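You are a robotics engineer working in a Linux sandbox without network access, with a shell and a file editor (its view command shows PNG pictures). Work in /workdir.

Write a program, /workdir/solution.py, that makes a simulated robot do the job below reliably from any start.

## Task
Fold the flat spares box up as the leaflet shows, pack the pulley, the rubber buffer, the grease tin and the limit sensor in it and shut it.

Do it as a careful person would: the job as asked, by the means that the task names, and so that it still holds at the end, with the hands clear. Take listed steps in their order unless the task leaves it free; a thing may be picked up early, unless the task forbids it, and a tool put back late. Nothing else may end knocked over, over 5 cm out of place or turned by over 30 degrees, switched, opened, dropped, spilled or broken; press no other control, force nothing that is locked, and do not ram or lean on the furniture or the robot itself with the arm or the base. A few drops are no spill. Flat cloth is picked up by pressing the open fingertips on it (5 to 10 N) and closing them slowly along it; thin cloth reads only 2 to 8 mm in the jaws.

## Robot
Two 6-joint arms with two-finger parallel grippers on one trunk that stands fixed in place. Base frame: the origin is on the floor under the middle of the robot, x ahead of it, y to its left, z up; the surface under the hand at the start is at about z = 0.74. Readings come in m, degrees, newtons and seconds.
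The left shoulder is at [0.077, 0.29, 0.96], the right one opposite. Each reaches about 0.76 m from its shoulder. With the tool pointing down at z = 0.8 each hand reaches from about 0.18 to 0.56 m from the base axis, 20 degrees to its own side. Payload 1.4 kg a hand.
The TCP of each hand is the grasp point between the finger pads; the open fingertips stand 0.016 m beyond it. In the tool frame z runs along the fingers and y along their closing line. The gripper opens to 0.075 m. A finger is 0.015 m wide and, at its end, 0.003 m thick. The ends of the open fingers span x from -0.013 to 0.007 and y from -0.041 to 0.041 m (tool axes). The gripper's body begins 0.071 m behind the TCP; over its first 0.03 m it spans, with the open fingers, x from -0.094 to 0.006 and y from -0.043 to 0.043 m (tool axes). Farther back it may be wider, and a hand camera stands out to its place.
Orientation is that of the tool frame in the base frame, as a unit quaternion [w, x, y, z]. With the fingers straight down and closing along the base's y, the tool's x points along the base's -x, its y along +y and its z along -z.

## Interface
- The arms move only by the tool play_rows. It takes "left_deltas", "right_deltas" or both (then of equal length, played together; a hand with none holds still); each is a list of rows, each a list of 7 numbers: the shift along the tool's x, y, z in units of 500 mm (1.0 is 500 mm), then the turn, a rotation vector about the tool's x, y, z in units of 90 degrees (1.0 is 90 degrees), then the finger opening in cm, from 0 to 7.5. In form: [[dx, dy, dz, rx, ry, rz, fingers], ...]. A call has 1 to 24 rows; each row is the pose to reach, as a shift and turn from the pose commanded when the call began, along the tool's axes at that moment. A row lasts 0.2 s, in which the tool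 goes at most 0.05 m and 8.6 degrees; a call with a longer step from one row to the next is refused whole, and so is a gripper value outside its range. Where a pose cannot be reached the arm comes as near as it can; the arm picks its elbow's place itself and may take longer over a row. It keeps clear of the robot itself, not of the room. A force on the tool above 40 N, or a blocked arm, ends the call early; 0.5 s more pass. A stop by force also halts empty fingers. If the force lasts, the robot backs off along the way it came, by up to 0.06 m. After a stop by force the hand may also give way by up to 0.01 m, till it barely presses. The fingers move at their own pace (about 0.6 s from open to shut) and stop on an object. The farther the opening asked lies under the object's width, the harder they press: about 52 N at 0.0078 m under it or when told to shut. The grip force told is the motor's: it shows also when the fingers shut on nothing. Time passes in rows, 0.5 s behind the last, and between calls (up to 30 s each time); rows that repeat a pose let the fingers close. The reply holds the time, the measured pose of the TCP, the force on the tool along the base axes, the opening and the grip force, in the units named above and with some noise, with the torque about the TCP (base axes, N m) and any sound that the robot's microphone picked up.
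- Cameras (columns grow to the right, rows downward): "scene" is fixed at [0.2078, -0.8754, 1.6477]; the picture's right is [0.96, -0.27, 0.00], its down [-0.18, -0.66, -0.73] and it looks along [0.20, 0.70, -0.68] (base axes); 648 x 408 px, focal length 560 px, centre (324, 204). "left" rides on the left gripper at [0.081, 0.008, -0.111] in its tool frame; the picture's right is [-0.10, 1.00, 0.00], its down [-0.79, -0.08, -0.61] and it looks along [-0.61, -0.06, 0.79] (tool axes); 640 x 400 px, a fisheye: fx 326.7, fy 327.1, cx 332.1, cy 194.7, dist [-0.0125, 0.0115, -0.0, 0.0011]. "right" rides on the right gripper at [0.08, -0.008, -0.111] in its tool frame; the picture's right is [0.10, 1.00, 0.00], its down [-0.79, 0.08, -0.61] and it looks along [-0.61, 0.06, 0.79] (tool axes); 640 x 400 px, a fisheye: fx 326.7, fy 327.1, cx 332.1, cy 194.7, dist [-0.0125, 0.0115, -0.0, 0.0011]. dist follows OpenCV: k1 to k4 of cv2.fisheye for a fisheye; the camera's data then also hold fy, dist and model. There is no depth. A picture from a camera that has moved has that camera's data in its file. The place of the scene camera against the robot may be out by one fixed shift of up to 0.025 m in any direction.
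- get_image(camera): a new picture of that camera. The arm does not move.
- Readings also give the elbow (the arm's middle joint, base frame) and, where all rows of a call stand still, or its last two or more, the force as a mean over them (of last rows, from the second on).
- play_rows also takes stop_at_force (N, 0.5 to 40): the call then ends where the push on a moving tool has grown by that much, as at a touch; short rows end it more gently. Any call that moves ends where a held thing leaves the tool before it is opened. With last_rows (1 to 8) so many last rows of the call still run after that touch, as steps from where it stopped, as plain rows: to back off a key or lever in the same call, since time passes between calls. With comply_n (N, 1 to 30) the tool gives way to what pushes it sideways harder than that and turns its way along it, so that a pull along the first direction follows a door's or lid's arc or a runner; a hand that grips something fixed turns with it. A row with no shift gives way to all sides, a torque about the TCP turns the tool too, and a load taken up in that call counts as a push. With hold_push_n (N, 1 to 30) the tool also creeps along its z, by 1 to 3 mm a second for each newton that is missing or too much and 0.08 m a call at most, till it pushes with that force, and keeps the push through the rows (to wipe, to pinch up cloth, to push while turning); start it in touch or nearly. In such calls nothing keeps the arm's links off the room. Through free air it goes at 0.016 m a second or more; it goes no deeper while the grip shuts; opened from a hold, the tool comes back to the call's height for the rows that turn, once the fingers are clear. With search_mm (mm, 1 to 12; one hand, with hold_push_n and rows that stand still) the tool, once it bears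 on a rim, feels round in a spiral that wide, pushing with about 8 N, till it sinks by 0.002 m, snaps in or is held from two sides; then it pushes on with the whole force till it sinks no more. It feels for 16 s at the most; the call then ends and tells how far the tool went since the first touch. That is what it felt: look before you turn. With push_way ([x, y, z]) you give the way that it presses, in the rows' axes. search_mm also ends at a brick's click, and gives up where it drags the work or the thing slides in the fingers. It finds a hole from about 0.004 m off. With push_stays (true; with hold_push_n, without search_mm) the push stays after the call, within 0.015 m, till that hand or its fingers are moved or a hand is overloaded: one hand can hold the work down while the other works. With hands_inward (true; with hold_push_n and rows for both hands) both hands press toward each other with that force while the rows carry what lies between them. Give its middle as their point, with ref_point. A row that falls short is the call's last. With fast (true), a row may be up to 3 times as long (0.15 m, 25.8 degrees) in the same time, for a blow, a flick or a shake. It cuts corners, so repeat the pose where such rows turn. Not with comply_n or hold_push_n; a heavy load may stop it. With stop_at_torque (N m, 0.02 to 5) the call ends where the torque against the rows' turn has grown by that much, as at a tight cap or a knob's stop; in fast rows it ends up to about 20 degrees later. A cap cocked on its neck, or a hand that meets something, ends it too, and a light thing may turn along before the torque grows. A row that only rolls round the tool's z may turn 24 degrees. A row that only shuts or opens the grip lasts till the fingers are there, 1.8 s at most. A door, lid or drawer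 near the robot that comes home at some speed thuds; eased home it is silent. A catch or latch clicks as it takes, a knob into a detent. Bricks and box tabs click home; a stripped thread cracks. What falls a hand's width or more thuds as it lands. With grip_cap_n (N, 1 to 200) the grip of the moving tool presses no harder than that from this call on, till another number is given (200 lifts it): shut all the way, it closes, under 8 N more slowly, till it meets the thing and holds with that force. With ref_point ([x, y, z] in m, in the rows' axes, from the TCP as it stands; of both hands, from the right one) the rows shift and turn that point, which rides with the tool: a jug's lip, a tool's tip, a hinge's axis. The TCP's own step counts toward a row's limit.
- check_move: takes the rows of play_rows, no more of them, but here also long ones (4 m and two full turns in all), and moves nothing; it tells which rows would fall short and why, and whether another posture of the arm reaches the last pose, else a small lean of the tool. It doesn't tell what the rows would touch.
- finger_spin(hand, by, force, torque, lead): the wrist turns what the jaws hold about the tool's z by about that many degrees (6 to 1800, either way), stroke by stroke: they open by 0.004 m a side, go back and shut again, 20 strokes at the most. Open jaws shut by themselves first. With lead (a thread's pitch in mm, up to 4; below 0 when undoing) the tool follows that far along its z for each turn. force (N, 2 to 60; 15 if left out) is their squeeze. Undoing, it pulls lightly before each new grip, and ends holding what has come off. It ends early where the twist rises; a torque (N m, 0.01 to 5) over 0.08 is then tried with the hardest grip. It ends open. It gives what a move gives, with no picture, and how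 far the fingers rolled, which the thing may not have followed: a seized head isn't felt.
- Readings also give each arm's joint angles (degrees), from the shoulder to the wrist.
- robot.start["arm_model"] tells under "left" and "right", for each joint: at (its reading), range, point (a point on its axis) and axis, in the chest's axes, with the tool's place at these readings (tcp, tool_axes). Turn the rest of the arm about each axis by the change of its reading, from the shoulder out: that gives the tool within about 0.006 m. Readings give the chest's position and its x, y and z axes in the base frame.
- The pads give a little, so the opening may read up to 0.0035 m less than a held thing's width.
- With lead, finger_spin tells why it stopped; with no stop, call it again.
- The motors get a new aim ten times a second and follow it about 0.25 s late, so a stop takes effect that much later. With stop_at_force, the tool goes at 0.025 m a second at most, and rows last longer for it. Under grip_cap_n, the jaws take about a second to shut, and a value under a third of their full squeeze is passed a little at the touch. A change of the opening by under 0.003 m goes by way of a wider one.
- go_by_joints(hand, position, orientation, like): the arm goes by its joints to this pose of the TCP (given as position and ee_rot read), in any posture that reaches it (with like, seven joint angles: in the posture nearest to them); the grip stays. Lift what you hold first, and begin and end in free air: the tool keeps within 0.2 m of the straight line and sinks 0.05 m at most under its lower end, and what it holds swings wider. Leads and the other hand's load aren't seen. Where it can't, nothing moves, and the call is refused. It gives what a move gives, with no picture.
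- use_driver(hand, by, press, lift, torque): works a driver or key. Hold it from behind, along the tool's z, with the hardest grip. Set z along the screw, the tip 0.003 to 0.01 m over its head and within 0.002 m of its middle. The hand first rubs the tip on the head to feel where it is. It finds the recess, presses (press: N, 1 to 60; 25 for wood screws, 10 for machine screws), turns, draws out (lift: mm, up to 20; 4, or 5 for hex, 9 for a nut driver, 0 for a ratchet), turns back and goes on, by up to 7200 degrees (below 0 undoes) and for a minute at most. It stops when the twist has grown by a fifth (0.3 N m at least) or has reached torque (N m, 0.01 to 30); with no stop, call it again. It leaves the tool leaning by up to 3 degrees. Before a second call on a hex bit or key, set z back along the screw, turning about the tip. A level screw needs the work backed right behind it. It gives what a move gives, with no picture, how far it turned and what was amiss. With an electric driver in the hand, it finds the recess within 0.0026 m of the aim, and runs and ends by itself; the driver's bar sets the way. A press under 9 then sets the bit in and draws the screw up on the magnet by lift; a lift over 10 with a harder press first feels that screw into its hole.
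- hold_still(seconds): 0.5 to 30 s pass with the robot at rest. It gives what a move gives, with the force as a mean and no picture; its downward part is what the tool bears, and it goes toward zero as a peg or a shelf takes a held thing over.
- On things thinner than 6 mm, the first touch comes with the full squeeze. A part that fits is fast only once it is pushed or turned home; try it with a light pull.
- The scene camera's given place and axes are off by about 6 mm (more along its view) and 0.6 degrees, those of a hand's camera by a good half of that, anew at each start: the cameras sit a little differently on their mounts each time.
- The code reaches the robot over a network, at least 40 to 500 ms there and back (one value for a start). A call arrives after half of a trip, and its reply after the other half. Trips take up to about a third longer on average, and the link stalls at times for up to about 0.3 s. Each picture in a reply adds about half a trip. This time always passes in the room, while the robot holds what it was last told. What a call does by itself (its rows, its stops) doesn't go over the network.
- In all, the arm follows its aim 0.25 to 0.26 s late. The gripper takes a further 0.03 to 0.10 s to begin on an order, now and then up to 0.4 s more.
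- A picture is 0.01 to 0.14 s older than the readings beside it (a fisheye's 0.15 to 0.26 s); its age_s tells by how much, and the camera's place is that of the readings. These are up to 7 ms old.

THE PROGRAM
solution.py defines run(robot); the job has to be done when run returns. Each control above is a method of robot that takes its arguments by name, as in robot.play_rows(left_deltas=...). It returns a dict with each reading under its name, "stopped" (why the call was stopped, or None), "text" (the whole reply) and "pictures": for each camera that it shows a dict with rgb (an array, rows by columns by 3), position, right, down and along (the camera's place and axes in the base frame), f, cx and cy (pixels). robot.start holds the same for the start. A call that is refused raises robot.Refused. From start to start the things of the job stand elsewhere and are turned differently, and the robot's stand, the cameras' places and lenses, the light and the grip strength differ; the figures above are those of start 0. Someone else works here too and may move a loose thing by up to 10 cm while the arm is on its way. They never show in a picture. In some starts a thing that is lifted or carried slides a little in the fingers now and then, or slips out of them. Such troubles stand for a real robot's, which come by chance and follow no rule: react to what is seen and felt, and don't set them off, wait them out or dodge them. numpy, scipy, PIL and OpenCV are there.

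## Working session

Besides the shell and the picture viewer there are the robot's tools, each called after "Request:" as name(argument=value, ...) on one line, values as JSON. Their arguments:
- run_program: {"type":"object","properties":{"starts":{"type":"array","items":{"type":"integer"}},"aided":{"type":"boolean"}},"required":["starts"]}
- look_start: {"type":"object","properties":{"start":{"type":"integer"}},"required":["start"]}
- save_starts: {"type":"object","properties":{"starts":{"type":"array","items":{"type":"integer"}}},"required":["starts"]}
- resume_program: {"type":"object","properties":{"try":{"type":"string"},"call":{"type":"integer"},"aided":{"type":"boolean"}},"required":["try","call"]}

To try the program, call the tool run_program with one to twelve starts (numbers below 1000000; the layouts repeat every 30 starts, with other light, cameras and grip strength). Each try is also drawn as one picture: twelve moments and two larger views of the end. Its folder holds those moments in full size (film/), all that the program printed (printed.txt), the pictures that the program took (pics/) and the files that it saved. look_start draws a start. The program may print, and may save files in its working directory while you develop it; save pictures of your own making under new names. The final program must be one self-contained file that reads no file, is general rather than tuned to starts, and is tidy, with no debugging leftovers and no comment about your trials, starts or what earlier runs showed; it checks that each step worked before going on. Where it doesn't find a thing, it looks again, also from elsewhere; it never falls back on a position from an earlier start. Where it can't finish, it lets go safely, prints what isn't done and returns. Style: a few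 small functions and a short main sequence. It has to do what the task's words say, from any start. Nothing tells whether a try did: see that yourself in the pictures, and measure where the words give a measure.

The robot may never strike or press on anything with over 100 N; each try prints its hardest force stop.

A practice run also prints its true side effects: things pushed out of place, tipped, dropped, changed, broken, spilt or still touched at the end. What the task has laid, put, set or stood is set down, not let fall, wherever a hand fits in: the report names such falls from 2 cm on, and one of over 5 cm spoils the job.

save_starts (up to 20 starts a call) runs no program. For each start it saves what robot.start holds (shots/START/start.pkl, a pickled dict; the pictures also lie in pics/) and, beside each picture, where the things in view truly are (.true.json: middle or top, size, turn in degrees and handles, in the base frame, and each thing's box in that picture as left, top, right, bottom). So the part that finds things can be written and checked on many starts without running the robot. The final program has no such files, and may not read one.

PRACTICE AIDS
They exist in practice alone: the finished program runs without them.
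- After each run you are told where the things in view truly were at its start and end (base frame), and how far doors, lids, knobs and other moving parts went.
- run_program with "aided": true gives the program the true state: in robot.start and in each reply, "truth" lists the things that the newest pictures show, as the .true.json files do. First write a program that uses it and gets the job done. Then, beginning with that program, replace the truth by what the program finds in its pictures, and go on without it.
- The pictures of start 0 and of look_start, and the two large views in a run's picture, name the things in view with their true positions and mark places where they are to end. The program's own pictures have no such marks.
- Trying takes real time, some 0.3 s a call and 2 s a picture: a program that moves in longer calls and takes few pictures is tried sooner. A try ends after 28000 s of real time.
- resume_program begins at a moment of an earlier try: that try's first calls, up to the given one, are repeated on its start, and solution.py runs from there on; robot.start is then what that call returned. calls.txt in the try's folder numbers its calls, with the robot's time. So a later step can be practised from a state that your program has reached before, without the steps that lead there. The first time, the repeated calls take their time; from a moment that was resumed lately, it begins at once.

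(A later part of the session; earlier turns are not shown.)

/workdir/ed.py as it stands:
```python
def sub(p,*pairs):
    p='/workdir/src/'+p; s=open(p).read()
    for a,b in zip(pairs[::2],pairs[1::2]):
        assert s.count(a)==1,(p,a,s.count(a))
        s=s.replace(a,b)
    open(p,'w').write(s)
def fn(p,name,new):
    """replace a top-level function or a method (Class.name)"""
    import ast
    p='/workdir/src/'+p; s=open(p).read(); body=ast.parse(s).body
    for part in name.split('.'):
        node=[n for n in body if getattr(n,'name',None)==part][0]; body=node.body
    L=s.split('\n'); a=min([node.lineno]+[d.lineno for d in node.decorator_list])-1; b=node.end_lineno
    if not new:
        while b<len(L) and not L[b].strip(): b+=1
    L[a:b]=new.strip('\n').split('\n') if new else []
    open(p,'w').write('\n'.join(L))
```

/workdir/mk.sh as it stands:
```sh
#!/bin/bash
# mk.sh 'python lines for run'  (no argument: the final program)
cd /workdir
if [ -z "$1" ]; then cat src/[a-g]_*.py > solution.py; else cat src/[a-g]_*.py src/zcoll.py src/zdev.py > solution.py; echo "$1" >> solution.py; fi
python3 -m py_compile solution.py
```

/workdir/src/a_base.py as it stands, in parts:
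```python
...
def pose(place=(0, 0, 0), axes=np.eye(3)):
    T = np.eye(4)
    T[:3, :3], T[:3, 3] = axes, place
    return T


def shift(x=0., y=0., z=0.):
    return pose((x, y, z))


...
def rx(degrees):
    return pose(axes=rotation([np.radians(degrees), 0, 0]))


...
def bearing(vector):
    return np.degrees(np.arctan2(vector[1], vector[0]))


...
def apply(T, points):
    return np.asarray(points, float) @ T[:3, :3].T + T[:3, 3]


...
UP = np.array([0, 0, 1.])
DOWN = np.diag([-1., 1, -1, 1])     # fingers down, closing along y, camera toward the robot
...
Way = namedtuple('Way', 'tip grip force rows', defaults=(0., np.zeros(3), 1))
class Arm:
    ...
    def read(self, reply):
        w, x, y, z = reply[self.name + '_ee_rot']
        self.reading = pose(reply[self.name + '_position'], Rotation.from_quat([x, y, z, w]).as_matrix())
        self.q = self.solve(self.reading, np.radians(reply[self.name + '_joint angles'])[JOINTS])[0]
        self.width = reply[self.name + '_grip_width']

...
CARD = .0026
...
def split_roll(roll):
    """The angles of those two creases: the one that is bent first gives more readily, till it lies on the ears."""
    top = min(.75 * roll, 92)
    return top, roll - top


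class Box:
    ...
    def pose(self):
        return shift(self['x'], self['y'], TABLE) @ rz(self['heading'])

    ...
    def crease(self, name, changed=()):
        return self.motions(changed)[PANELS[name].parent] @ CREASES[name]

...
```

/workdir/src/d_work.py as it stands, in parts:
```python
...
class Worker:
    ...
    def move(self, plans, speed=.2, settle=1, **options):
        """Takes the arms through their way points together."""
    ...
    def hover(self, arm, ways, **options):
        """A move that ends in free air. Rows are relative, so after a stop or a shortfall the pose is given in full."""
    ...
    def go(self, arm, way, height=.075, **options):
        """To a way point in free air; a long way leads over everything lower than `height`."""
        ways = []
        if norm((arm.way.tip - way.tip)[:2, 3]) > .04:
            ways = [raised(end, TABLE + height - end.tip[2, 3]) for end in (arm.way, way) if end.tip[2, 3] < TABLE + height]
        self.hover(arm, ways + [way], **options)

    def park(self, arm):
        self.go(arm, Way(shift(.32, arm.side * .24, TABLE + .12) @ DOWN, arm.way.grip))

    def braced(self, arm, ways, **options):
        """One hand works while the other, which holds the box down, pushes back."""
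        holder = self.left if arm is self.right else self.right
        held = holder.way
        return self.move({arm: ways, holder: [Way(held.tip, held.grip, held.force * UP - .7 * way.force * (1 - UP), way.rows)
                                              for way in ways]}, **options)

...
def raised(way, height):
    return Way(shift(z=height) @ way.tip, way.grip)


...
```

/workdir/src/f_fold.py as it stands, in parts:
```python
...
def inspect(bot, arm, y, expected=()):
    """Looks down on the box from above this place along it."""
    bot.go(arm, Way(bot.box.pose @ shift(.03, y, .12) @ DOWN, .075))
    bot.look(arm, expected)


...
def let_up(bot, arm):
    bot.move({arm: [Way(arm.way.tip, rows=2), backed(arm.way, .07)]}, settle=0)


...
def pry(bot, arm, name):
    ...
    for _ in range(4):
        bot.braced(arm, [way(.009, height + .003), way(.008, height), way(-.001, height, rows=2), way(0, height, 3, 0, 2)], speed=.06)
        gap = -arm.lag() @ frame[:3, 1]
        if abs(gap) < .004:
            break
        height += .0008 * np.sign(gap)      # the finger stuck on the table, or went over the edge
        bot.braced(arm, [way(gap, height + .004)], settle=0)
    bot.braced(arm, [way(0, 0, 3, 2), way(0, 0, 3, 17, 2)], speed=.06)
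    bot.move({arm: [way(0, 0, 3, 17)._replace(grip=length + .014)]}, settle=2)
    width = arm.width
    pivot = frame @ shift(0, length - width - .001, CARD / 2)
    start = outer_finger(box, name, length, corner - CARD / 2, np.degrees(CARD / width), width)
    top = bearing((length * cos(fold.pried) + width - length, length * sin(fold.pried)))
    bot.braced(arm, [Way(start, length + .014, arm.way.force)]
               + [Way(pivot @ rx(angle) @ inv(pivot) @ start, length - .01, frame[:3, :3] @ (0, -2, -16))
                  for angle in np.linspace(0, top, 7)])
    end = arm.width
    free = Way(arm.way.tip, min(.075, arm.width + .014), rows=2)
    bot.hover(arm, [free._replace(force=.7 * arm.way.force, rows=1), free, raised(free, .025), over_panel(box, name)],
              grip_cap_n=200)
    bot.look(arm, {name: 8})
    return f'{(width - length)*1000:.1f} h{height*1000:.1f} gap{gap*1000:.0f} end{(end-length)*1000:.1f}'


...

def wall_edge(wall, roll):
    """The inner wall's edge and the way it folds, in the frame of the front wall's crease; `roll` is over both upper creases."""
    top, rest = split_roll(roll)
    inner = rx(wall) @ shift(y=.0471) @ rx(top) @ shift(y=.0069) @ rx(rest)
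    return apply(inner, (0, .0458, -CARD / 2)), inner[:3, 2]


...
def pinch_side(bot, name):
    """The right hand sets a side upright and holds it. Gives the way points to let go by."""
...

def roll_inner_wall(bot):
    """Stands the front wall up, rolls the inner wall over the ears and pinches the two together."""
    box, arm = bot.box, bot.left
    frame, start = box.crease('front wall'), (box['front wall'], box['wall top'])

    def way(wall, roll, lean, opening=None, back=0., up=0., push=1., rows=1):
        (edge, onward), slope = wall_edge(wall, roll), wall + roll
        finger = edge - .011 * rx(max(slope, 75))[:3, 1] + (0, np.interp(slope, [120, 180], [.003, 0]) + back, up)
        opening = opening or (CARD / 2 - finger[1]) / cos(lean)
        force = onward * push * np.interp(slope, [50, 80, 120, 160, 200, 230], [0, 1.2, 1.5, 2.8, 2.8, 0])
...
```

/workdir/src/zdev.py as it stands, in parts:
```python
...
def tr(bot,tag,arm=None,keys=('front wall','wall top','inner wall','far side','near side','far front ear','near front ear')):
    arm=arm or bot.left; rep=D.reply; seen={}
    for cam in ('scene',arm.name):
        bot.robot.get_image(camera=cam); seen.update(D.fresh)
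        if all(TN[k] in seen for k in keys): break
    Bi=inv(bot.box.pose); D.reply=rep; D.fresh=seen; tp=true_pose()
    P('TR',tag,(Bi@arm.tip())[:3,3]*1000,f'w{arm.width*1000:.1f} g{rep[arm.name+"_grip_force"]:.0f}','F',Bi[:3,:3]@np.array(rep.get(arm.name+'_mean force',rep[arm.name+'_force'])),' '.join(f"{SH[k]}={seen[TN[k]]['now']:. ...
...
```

View /workdir/runs/068_start10/film.png

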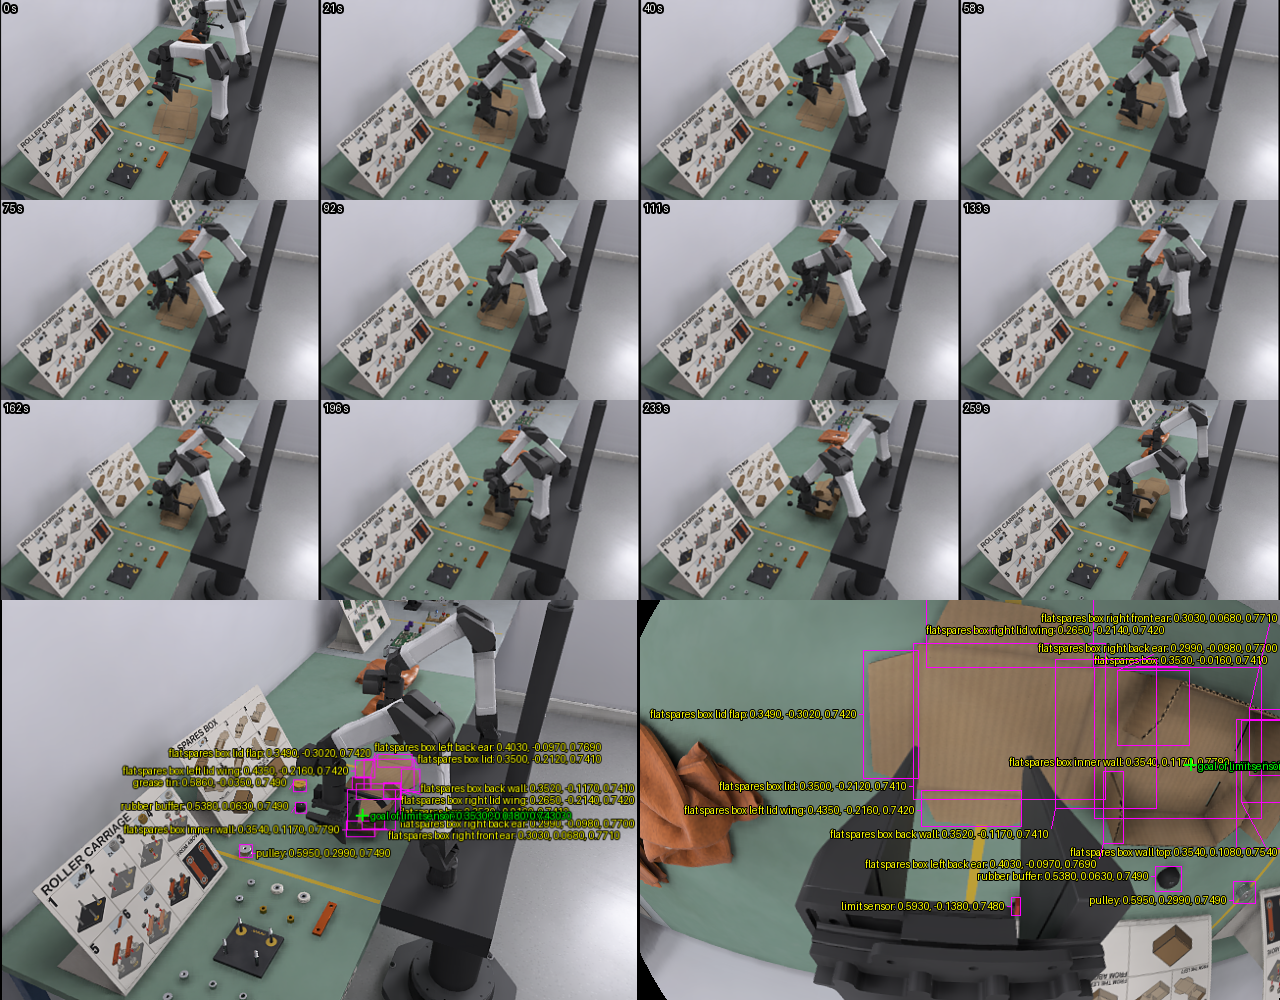

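```bash
cd /workdir; python3 - <<'E'
from ed import *
fn('f_fold.py','wall_edge','''
def on_inner_wall(wall, roll, reach=.0458):
    """A point on the inner wall's face and the way that it folds, in the frame of the front wall's crease."""
    top, rest = split_roll(roll)
    inner = rx(wall) @ shift(y=.0471) @ rx(top) @ shift(y=.0069) @ rx(rest)
    return apply(inner, (0, reach, -CARD / 2)), inner[:3, 2]
''')
s=open('src/f_fold.py').read().replace('wall_edge(','on_inner_wall('); open('src/f_fold.py','w').write(s)
fn('f_fold.py','roll_inner_wall','''
def crease_wall_top(bot):
    """Grips the inner wall right down to the wall top's outer crease and bends that one. If it stayed stiffer than
    the inner crease, the tabs would not reach their slots."""
    box, arm = bot.box, bot.left
    frame, start = box.crease('front wall'), (box['front wall'], box['wall top'])

    def way(wall, roll, opening=0., back=0., down=0, rows=1):
        tip = frame @ rx(wall) @ shift(y=.0471) @ rx(roll) @ shift(y=.0015 + back) @ rx(-90) @ DOWN
        return Way(tip, opening, -down * UP, rows)

    bot.go(arm, way(*start, .03, .07), height=.11)
    bot.move({arm: [way(*start, .03, .01), way(*start, .03, rows=2)]}, speed=.1); tr(bot,'in')
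    bot.move({arm: [way(*start, down=2, rows=3)]}, settle=2); tr(bot,'shut')
    bot.move({arm: [way(20, 65, down=4, rows=2), way(18, 85, down=5, rows=3)]}, settle=2); tr(bot,'bent')
    bot.hover(arm, [way(22, 50, rows=2), way(22, 50, .03, rows=2), way(22, 50, .03, .07)])
    inspect(bot, arm, .11, {'front wall': 22, 'wall top': 48})


def roll_inner_wall(bot):
    """One fingertip on the inner wall stands the front wall up till the other meets that. The two then pinch across
    the corner and roll the inner wall over the ears."""
    box, arm = bot.box, bot.left
    frame, start = box.crease('front wall'), (box['front wall'], box['wall top'])

    def way(wall, roll, inward=0, down=0, back=0., rows=1):
        inner = on_inner_wall(wall, roll, .021)[0] + (0, back + np.interp(wall + roll, [90, 140], [.003, 0]), 0)
        span = apply(rx(wall), (0, .026, -CARD / 2)) - inner if wall > 85 else (0, .029, -.029)
        tip = frame @ pose(inner + np.divide(span, 2)) @ rx(bearing(span[1:])) @ DOWN
        return Way(tip, norm(span), frame[:3, :3] @ (0, -inward, -down), rows)

    bot.go(arm, way(*start, back=.025), height=.12)
    bot.braced(arm, [way(*start)] + [way(*angles, 4) for angles in np.linspace(start, (75, 68), 5)[1:]], speed=.08); tr(bot,'up')
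    bot.braced(arm, [way(86, 76, 3, 4, rows=2), way(90, 88, 1, 6, rows=3)], speed=.06); tr(bot,'over')
    let_up(bot, bot.right)
    bot.move({bot.right: pinch_side(bot, 'far side')}, grip_cap_n=200); tr(bot,'far')
    release = pinch_side(bot, 'near side'); tr(bot,'near')
    for roll, down in ((105, 8), (120, 9), (135, 9), (150, 7), (165, 5), (180, 4)):
        bot.move({arm: [way(90, roll, 0, down, rows=2)]}, speed=.06, grip_cap_n=200); tr(bot,f'roll{roll}')
    bot.move({arm: [arm.way._replace(grip=.005)]}, settle=2); tr(bot,'pinch')
    free = Way(arm.way.tip, .05, rows=3)
    bot.move({bot.right: release, arm: [free, raised(free, .05)]}, grip_cap_n=200); tr(bot,'off')
    bot.park(bot.right)
    for name in ('far side', 'near side', 'far front ear', 'near front ear'):
        box[name] = 90
    inspect(bot, arm, .07, {'front wall': 90, 'wall top': 180})
''')
sub('f_fold.py',"    roll_inner_wall(bot)\n    if","    crease_wall_top(bot)\n    roll_inner_wall(bot)\n    if")
E
./mk.sh 'def run(robot): D.fix=True; D.tries=1; dev(robot,steps=[fold_front],resume=(68,"fold_ears"))'
```

```text
(no output)
```

Request:
resume_program(try="068_start7", call=109, aided=true)

```text
start 7: the program ran to its end; ended at 335 s after 60 calls; force stops 0; side effects: none; picture: runs/069_start7/film.png
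truly, at the start (base frame, m): flat spares box middle [0.352, 0.1, 0.741], turned 174.0 degrees; pulley middle [0.607, 0.163, 0.749], turned -166.0 degrees; flat spares box inside top [0.352, 0.099, 0.743], turned 174.0 degrees; rubber buffer middle [0.526, 0.173, 0.749], turned -25.0 degrees; grease tin middle [0.549, -0.06, 0.749], turned 99.0 degrees; limit sensor middle [0.546, -0.153, 0.748], turned -179.0 degrees; flat spares box front wall middle [0.362, 0.2, 0.741], turned to -0.0 degrees (shut 90.0, open 0.0); flat spares box wall top middle [0.365, 0.227, 0.741], turned to -0.0 degrees (shut 90.0, open 0.0); flat spares box inner wall middle [0.367, 0.253, 0.741], turned to 0.0 degrees (shut 90.0, open 0.0); flat spares box left front ear middle [0.457, 0.193, 0.741], turned to -0.0 degrees (shut 90.0, open 0.0); flat spares box right front ear middle [0.268, 0.212, 0.741], turned to -0.0 degrees (shut 90.0, open 0.0); flat spares box left side middle [0.446, 0.091, 0.741], turned to -0.0 degrees (shut 90.0, open 0.0); flat spares box right side middle [0.257, 0.11, 0.741], turned to -0.0 degrees (shut 90.0, open 0.0); white guide roller middle [0.375, 0.39, 0.746], turned -90.0 degrees; white guide roller middle [0.45, 0.39, 0.746], turned -90.0 degrees; flat spares box back wall middle [0.342, 0.0, 0.741], turned to -0.0 degrees (shut 90.0, open 0.0)
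truly, at the end (base frame, m): flat spares box middle [0.349, 0.025, 0.741], turned 179.0 degrees; pulley middle [0.607, 0.163, 0.749], turned -166.0 degrees; flat spares box inside top [0.349, 0.023, 0.743], turned 179.0 degrees; rubber buffer middle [0.526, 0.173, 0.749], turned -25.0 degrees; limit sensor middle [0.546, -0.153, 0.748], turned -179.0 degrees; flat spares box lid flap middle [0.344, -0.261, 0.742], turned to 0.5 degrees (shut 90.0, open 0.0); flat spares box wall top middle [0.351, 0.131, 0.782], turned to 31.2 degrees (shut 90.0, open 0.0); flat spares box lid middle [0.346, -0.171, 0.742], turned to -0.0 degrees (shut 90.0, open 0.0); flat spares box right lid wing middle [0.261, -0.172, 0.742], turned to 0.3 degrees (shut 90.0, open 0.0); flat spares box inner wall middle [0.351, 0.111, 0.795], turned to 70.8 degrees (shut 90.0, open 0.0); flat spares box right front ear middle [0.305, 0.103, 0.769], turned to 81.2 degrees (shut 90.0, open 0.0); flat spares box front wall middle [0.351, 0.116, 0.76], turned to 51.2 degrees (shut 90.0, open 0.0); flat spares box left lid wing middle [0.431, -0.175, 0.742], turned to 0.3 degrees (shut 90.0, open 0.0); flat spares box left front ear middle [0.397, 0.102, 0.769], turned to 80.1 degrees (shut 90.0, open 0.0); white guide roller middle [0.375, 0.39, 0.746], turned -90.0 degrees; flat spares box right back ear middle [0.297, -0.06, 0.768], turned to 63.4 degrees (shut 90.0, open 0.0)
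truly, parts that move: flat spares box front wall turns from 90 (shut) to 0 (open) degrees: -0 at the start, -0.1 to 90.6 on the way, 51.2 at the end; flat spares box wall top turns from 90 (shut) to 0 (open) degrees: -0 at the start, -0 to 58.7 on the way, 31.2 at the end; flat spares box inner wall turns from 90 (shut) to 0 (open) degrees: 0 at the start, 0 to 121 on the way, 70.8 at the end; flat spares box left front ear turns from 90 (shut) to 0 (open) degrees: -0 at the start, -16.2 to 146.4 on the way, 80.1 at the end; flat spares box right front ear turns from 90 (shut) to 0 (open) degrees: -0 at the start, -20.6 to 136.1 on the way, 81.2 at the end; flat spares box left side turns from 90 (shut) to 0 (open) degrees: -0 at the start, -0 to 142.4 on the way, 80.9 at the end; flat spares box right side turns from 90 (shut) to 0 (open) degrees: -0 at the start, -0 to 144.4 on the way, 82.3 at the end; flat spares box back wall turns from 90 (shut) to 0 (open) degrees: -0 at the start, -0.1 to 0.6 on the way, 0 at the end
```

```bash
cd /workdir; cat runs/069*/out.txt | cut -c1-170
```

```text
111 raise_front_wall l 0.99 d[1 -0 1] top=14(1+15)  
115 raise_front_wall l 0.96 d[-4 -4 -0] front=26(26) top=52(9+40) e[5 1 -1] 
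118 TR in [-1 119 22] w30.2 g0 F [-1 1 3] front=26 top=9 inner=40 FS=76 NS=74 FFE=77 NFE=72 [-5 -1 1]
120 TR shut [-2 120 21] w3.9 g52 F [-5 1 2] front=23 top=24 inner=36 FS=76 NS=74 FFE=77 NFE=72 [-5 -1 1]
122 TR bent [-3 120 16] w3.6 g52 F [-3 3 5] front=15 top=59 inner=33 FS=76 NS=74 FFE=77 NFE=72 [-5 -1 1]
125 inspect l 0.96 d[1 3 -0] front=16(19) top=63(29+30) e[4 -2 -1] 
128 TR up [-3 78 60] w40.6 g0 F [5 7 5] front=71 top=30 inner=40 FS=75 NS=73 FFE=83 NFE=83 [-4 2 1]
129   ! roll_inner_wall stopped in row 6 (left hand): the held thing left the tool; the commanded pose is now the measured one
131 TR over [-3 65 37] w38.7 g1 F [-1 1 2] front=89 top=36 inner=64 FS=81 NS=81 FFE=92 NFE=92 [-4 2 1]
134   ! resync right
138 TR far [-2 68 34] w38.6 g1 F [0 0 1] front=86 top=45 inner=65 FS=84 NS=83 FFE=89 NFE=89 [-3 3 1]
142 TR near [-2 68 34] w38.5 g1 F [-0 0 2] front=86 top=47 inner=65 FS=83 NS=92 FFE=89 NFE=90 [-3 2 -0]
144 TR roll105 [-0 69 29] w32.4 g2 F [5 -2 0] front=87 top=54 inner=76 FS=85 NS=92 FFE=89 NFE=90 [-3 4 -0]
146 TR roll120 [0 70 26] w29.4 g2 F [-4 -0 4] front=87 top=58 inner=82 FS=86 NS=92 FFE=89 NFE=90 [-2 4 -0]
148 TR roll135 [1 71 24] w25.4 g1 F [2 -3 3] front=88 top=56 inner=92 FS=86 NS=92 FFE=89 NFE=90 [-2 5 1]
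150 TR roll150 [1 71 24] w20.4 g3 F [-5 1 4] front=89 top=56 inner=101 FS=87 NS=92 FFE=89 NFE=90 [-2 4 1]
151   ! roll_inner_wall stopped in row 3 (left hand): the held thing left the tool; the commanded pose is now the measured one
153 TR roll165 [0 72 23] w14.7 g3 F [1 0 3] front=89 top=58 inner=110 FS=88 NS=92 FFE=90 NFE=90 [-2 4 1]
154   ! roll_inner_wall stopped in row 3 (left hand): the held thing left the tool; the commanded pose is now the measured one
156 TR roll180 [1 74 24] w9.6 g5 F [-5 4 1] front=90 top=58 inner=120 FS=88 NS=92 FFE=90 NFE=90 [-1 5 -0]
158 TR pinch [1 75 24] w8.4 g28 F [-4 4 0] front=91 top=58 inner=121 FS=88 NS=92 FFE=90 NFE=90 [-1 5 -0]
160 TR off [1 74 77] w50.2 g0 F [0 0 -3] front=51 top=31 inner=71 FS=81 NS=82 FFE=80 NFE=81 [1 -7 -0]
162   ! resync right
164   ! resync left
165 inspect l 0.78 d[-6 10 -0] front=47(51) top=180(31+71) FFE=90(80) NS=90(82) NFE=90(81) e[4 -2 -1] 
165   FIX wall top
165   FIX far front ear
165 MISHAP the inner wall sprang back
165 UNFINISHED the inner wall sprang back
```

```bash
cd /workdir; python3 - <<'E'
from ed import *
sub('f_fold.py',"""    def way(wall, roll, inward=0, down=0, back=0., rows=1):
        inner = on_inner_wall(wall, roll, .021)[0] + (0, back + np.interp(wall + roll, [90, 140], [.003, 0]), 0)
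        span = apply(rx(wall), (0, .026, -CARD / 2)) - inner if wall > 85 else (0, .029, -.029)
""","""    def way(wall, roll, inward=0, down=0, back=0., rows=1):
        reach, height = np.interp(roll, [85, 128, 160], [.012, .006, .022]), np.interp(roll, [128, 160], [.034, .025])
        inner = on_inner_wall(wall, roll, reach)[0] + (0, back + np.interp(wall + roll, [90, 140], [.003, 0]), 0)
        span = apply(rx(wall), (0, height, -CARD / 2)) - inner if wall > 85 else (0, .022, -.022)
""","way(86, 76, 3, 4, rows=2), way(90, 88, 1, 6, rows=3)","way(86, 72, 3, 4, rows=2), way(90, 82, 1, 6, rows=3)",
"((105, 8), (120, 9), (135, 9), (150, 7), (165, 5), (180, 4))","((105, 11), (128, 17), (143, 10), (160, 6), (180, 4))",
"(75, 68), 5)","(75, 62), 5)")
E
./mk.sh 'def run(robot): D.fix=True; D.tries=1; dev(robot,steps=[fold_front],resume=(68,"fold_ears"))'
```

```text
(no output)
```

Request:
resume_program(try="068_start7", call=109, aided=true)

```text
start 7: the program ran to its end; ended at 336 s after 58 calls; force stops 0; side effects: none; picture: runs/070_start7/film.png
truly, at the start (base frame, m): flat spares box middle [0.352, 0.1, 0.741], turned 174.0 degrees; pulley middle [0.607, 0.163, 0.749], turned -166.0 degrees; flat spares box inside top [0.352, 0.099, 0.743], turned 174.0 degrees; rubber buffer middle [0.526, 0.173, 0.749], turned -25.0 degrees; grease tin middle [0.549, -0.06, 0.749], turned 99.0 degrees; limit sensor middle [0.546, -0.153, 0.748], turned -179.0 degrees; flat spares box front wall middle [0.362, 0.2, 0.741], turned to -0.0 degrees (shut 90.0, open 0.0); flat spares box wall top middle [0.365, 0.227, 0.741], turned to -0.0 degrees (shut 90.0, open 0.0); flat spares box inner wall middle [0.367, 0.253, 0.741], turned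 to 0.0 degrees (shut 90.0, open 0.0); flat spares box left front ear middle [0.457, 0.193, 0.741], turned to -0.0 degrees (shut 90.0, open 0.0); flat spares box right front ear middle [0.268, 0.212, 0.741], turned to -0.0 degrees (shut 90.0, open 0.0); flat spares box left side middle [0.446, 0.091, 0.741], turned to -0.0 degrees (shut 90.0, open 0.0); flat spares box right side middle [0.257, 0.11, 0.741], turned to -0.0 degrees (shut 90.0, open 0.0); white guide roller middle [0.375, 0.39, 0.746], turned -90.0 degrees; white guide roller middle [0.45, 0.39, 0.746], turned -90.0 degrees; flat spares box back wall middle [0.342, 0.0, 0.741], turned to -0.0 degrees (shut 90.0, open 0.0)
truly, at the end (base frame, m): flat spares box middle [0.351, 0.026, 0.742], turned 180.0 degrees; pulley middle [0.607, 0.163, 0.749], turned -166.0 degrees; flat spares box inside top [0.351, 0.024, 0.743], turned 180.0 degrees; rubber buffer middle [0.526, 0.173, 0.749], turned -25.0 degrees; limit sensor middle [0.546, -0.153, 0.748], turned -179.0 degrees; flat spares box lid flap middle [0.35, -0.26, 0.742], turned to 0.5 degrees (shut 90.0, open 0.0); flat spares box wall top middle [0.351, 0.133, 0.781], turned to 31.1 degrees (shut 90.0, open 0.0); flat spares box lid middle [0.35, -0.169, 0.741], turned to 0.0 degrees (shut 90.0, open 0.0); flat spares box right lid wing middle [0.265, -0.172, 0.742], turned to 0.3 degrees (shut 90.0, open 0.0); flat spares box inner wall middle [0.351, 0.113, 0.795], turned to 71.2 degrees (shut 90.0, open 0.0); flat spares box right front ear middle [0.305, 0.104, 0.769], turned to 81.0 degrees (shut 90.0, open 0.0); flat spares box front wall middle [0.351, 0.118, 0.76], turned to 50.7 degrees (shut 90.0, open 0.0); flat spares box left lid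 wing middle [0.435, -0.173, 0.742], turned to 0.3 degrees (shut 90.0, open 0.0); flat spares box left front ear middle [0.398, 0.104, 0.769], turned to 79.9 degrees (shut 90.0, open 0.0); white guide roller middle [0.375, 0.39, 0.746], turned -90.0 degrees; flat spares box right back ear middle [0.3, -0.059, 0.768], turned to 64.3 degrees (shut 90.0, open 0.0)
truly, parts that move: flat spares box front wall turns from 90 (shut) to 0 (open) degrees: -0 at the start, -0 to 90.6 on the way, 50.7 at the end; flat spares box wall top turns from 90 (shut) to 0 (open) degrees: -0 at the start, -0 to 57.8 on the way, 31.1 at the end; flat spares box inner wall turns from 90 (shut) to 0 (open) degrees: 0 at the start, 0 to 121.6 on the way, 71.2 at the end; flat spares box left front ear turns from 90 (shut) to 0 (open) degrees: -0 at the start, -0 to 93.4 on the way, 79.9 at the end; flat spares box right front ear turns from 90 (shut) to 0 (open) degrees: -0 at the start, -0 to 93.3 on the way, 81 at the end; flat spares box left side turns from 90 (shut) to 0 (open) degrees: -0 at the start, -0 to 91.2 on the way, 80.9 at the end; flat spares box right side turns from 90 (shut) to 0 (open) degrees: -0 at the start, -0 to 92 on the way, 82.2 at the end; flat spares box back wall turns from 90 (shut) to 0 (open) degrees: -0 at the start, -0.1 to 0.3 on the way, -0 at the end
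```

```bash
cd /workdir; cat runs/070*/out.txt | cut -c1-150
```

```text
111 raise_front_wall l 0.98 d[1 -0 1] top=14(1+15)  
115 raise_front_wall l 0.94 d[-4 -5 -0] front=27(27) top=51(9+40) e[6 2 -1] 
118 TR in [-1 120 23] w30.2 g0 F [-2 1 3] front=27 top=9 inner=40 FS=76 NS=74 FFE=77 NFE=72 [-6 -2 1]
120 TR shut [-2 119 22] w3.4 g52 F [-2 1 4] front=23 top=18 inner=40 FS=76 NS=74 FFE=77 NFE=72 [-6 -2 1]
122 TR bent [-2 120 16] w3.3 g52 F [-4 4 5] front=14 top=52 inner=40 FS=76 NS=74 FFE=77 NFE=72 [-6 -2 1]
125 inspect l 0.96 d[1 5 -0] front=15(20) top=60(25+31) e[5 -2 -1] 
128 TR up [-3 83 56] w30.8 g1 F [3 4 1] front=69 top=30 inner=45 FS=75 NS=73 FFE=83 NFE=82 [-5 2 1]
129   ! roll_inner_wall stopped in row 6 (left hand): the held thing left the tool; the commanded pose is now the measured one
131 TR over [-3 70 43] w27.8 g2 F [3 2 4] front=90 top=34 inner=57 FS=80 NS=80 FFE=93 NFE=93 [-5 2 1]
134   ! resync right
138 TR far [-3 70 42] w27.7 g1 F [-2 1 5] front=89 top=39 inner=58 FS=86 NS=81 FFE=90 NFE=93 [-4 2 1]
142 TR near [-2 71 42] w27.7 g2 F [-2 1 5] front=88 top=42 inner=58 FS=84 NS=92 FFE=89 NFE=90 [-4 2 -0]
143   ! roll_inner_wall stopped in row 3 (left hand): the held thing left the tool; the commanded pose is now the measured one
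145 TR roll105 [-1 74 35] w22.2 g3 F [-3 -2 9] front=88 top=49 inner=90 FS=86 NS=92 FFE=89 NFE=90 [-4 2 -0]
147 TR roll128 [-1 75 33] w18.8 g12 F [0 -3 14] front=88 top=53 inner=94 FS=86 NS=92 FFE=89 NFE=90 [-4 2 -0]
149 TR roll143 [0 74 26] w19.4 g4 F [-6 -1 5] front=89 top=52 inner=104 FS=86 NS=92 FFE=90 NFE=90 [-3 4 1]
151 TR roll160 [-0 72 22] w19.8 g1 F [-5 3 4] front=89 top=52 inner=112 FS=87 NS=92 FFE=90 NFE=90 [-3 4 1]
152   ! roll_inner_wall stopped in row 3 (left hand): the held thing left the tool; the commanded pose is now the measured one
154 TR roll180 [1 75 23] w9.3 g9 F [-6 4 -0] front=90 top=53 inner=119 FS=88 NS=91 FFE=90 NFE=90 [-1 5 1]
156 TR pinch [1 76 23] w8.4 g26 F [-3 2 0] front=91 top=58 inner=122 FS=88 NS=92 FFE=90 NFE=90 [-1 5 1]
158 TR off [1 76 77] w50.0 g0 F [0 -1 -4] front=51 top=31 inner=71 FS=81 NS=82 FFE=80 NFE=81 [2 -6 1]
160   ! resync right
162   ! resync left
163 inspect l 0.80 d[-4 10 0] front=46(51) top=180(31+71) FFE=90(80) NS=90(82) NFE=90(81)  
163   FIX wall top
163   FIX far front ear
163 MISHAP the inner wall sprang back
163 UNFINISHED the inner wall sprang back
```

```bash
cd /workdir; python3 - <<'E'
from ed import *
fn('f_fold.py','crease_wall_top','')
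sub('f_fold.py',"    crease_wall_top(bot)\n","",
"""        reach, height = np.interp(roll, [85, 128, 160], [.012, .006, .022]), np.interp(roll, [128, 160], [.034, .025])
        inner = on_inner_wall(wall, roll, reach)[0] + (0, back + np.interp(wall + roll, [90, 140], [.003, 0]), 0)
        span = apply(rx(wall), (0, height, -CARD / 2)) - inner if wall > 85 else (0, .022, -.022)
""","""        inner = on_inner_wall(wall, roll, .021)[0] + (0, back + np.interp(wall + roll, [90, 140], [.003, 0]), 0)
        span = apply(rx(wall), (0, .026, -CARD / 2)) - inner if wall > 85 else (0, .029, -.029)
""","way(86, 72, 3, 4, rows=2), way(90, 82, 1, 6, rows=3)","way(86, 70, 3, 2, rows=2), way(90, 80, 2, 3, rows=3)",
"""    for roll, down in ((105, 11), (128, 17), (143, 10), (160, 6), (180, 4)):
        bot.move({arm: [way(90, roll, 0, down, rows=2)]}, speed=.06, grip_cap_n=200); tr(bot,f'roll{roll}')
""","""    bot.move({arm: [way(90, roll, 1, 6, rows=2) for roll in (100, 120, 135)]}, speed=.06); tr(bot,'roll135')
    bot.move({arm: [way(90, roll, 0, 6, rows=2) for roll in (150, 165, 180)]}, speed=.06); tr(bot,'roll180')
""","speed=.08); tr(bot,'up')","speed=.08)","grip_cap_n=200); tr(bot,'far')","grip_cap_n=200)",
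"length + .014)]}","length + .017)]}",
"""    bot.braced(arm, [Way(start, length + .014, arm.way.force)]
               + [Way(pivot @ rx(angle) @ inv(pivot) @ start, length - .01, frame[:3, :3] @ (0, -2, -16))
                  for angle in np.linspace(0, top, 7)])
""","""    grip = length + (.001 if name == 'wall top' else -.01)     # the inner finger must not slide onto the wall top
    bot.braced(arm, [Way(start, length + .017, frame[:3, :3] @ (0, -3, -20))]
               + [Way(pivot @ rx(angle) @ inv(pivot) @ start, grip, frame[:3, :3] @ (0, -2, -22))
                  for angle in np.linspace(0, top, 7)[1:]])
""")
E
./mk.sh 'def run(robot): D.fix=True; D.tries=1; dev(robot,steps=STEPS[:4])'
```

```text
(no output)
```

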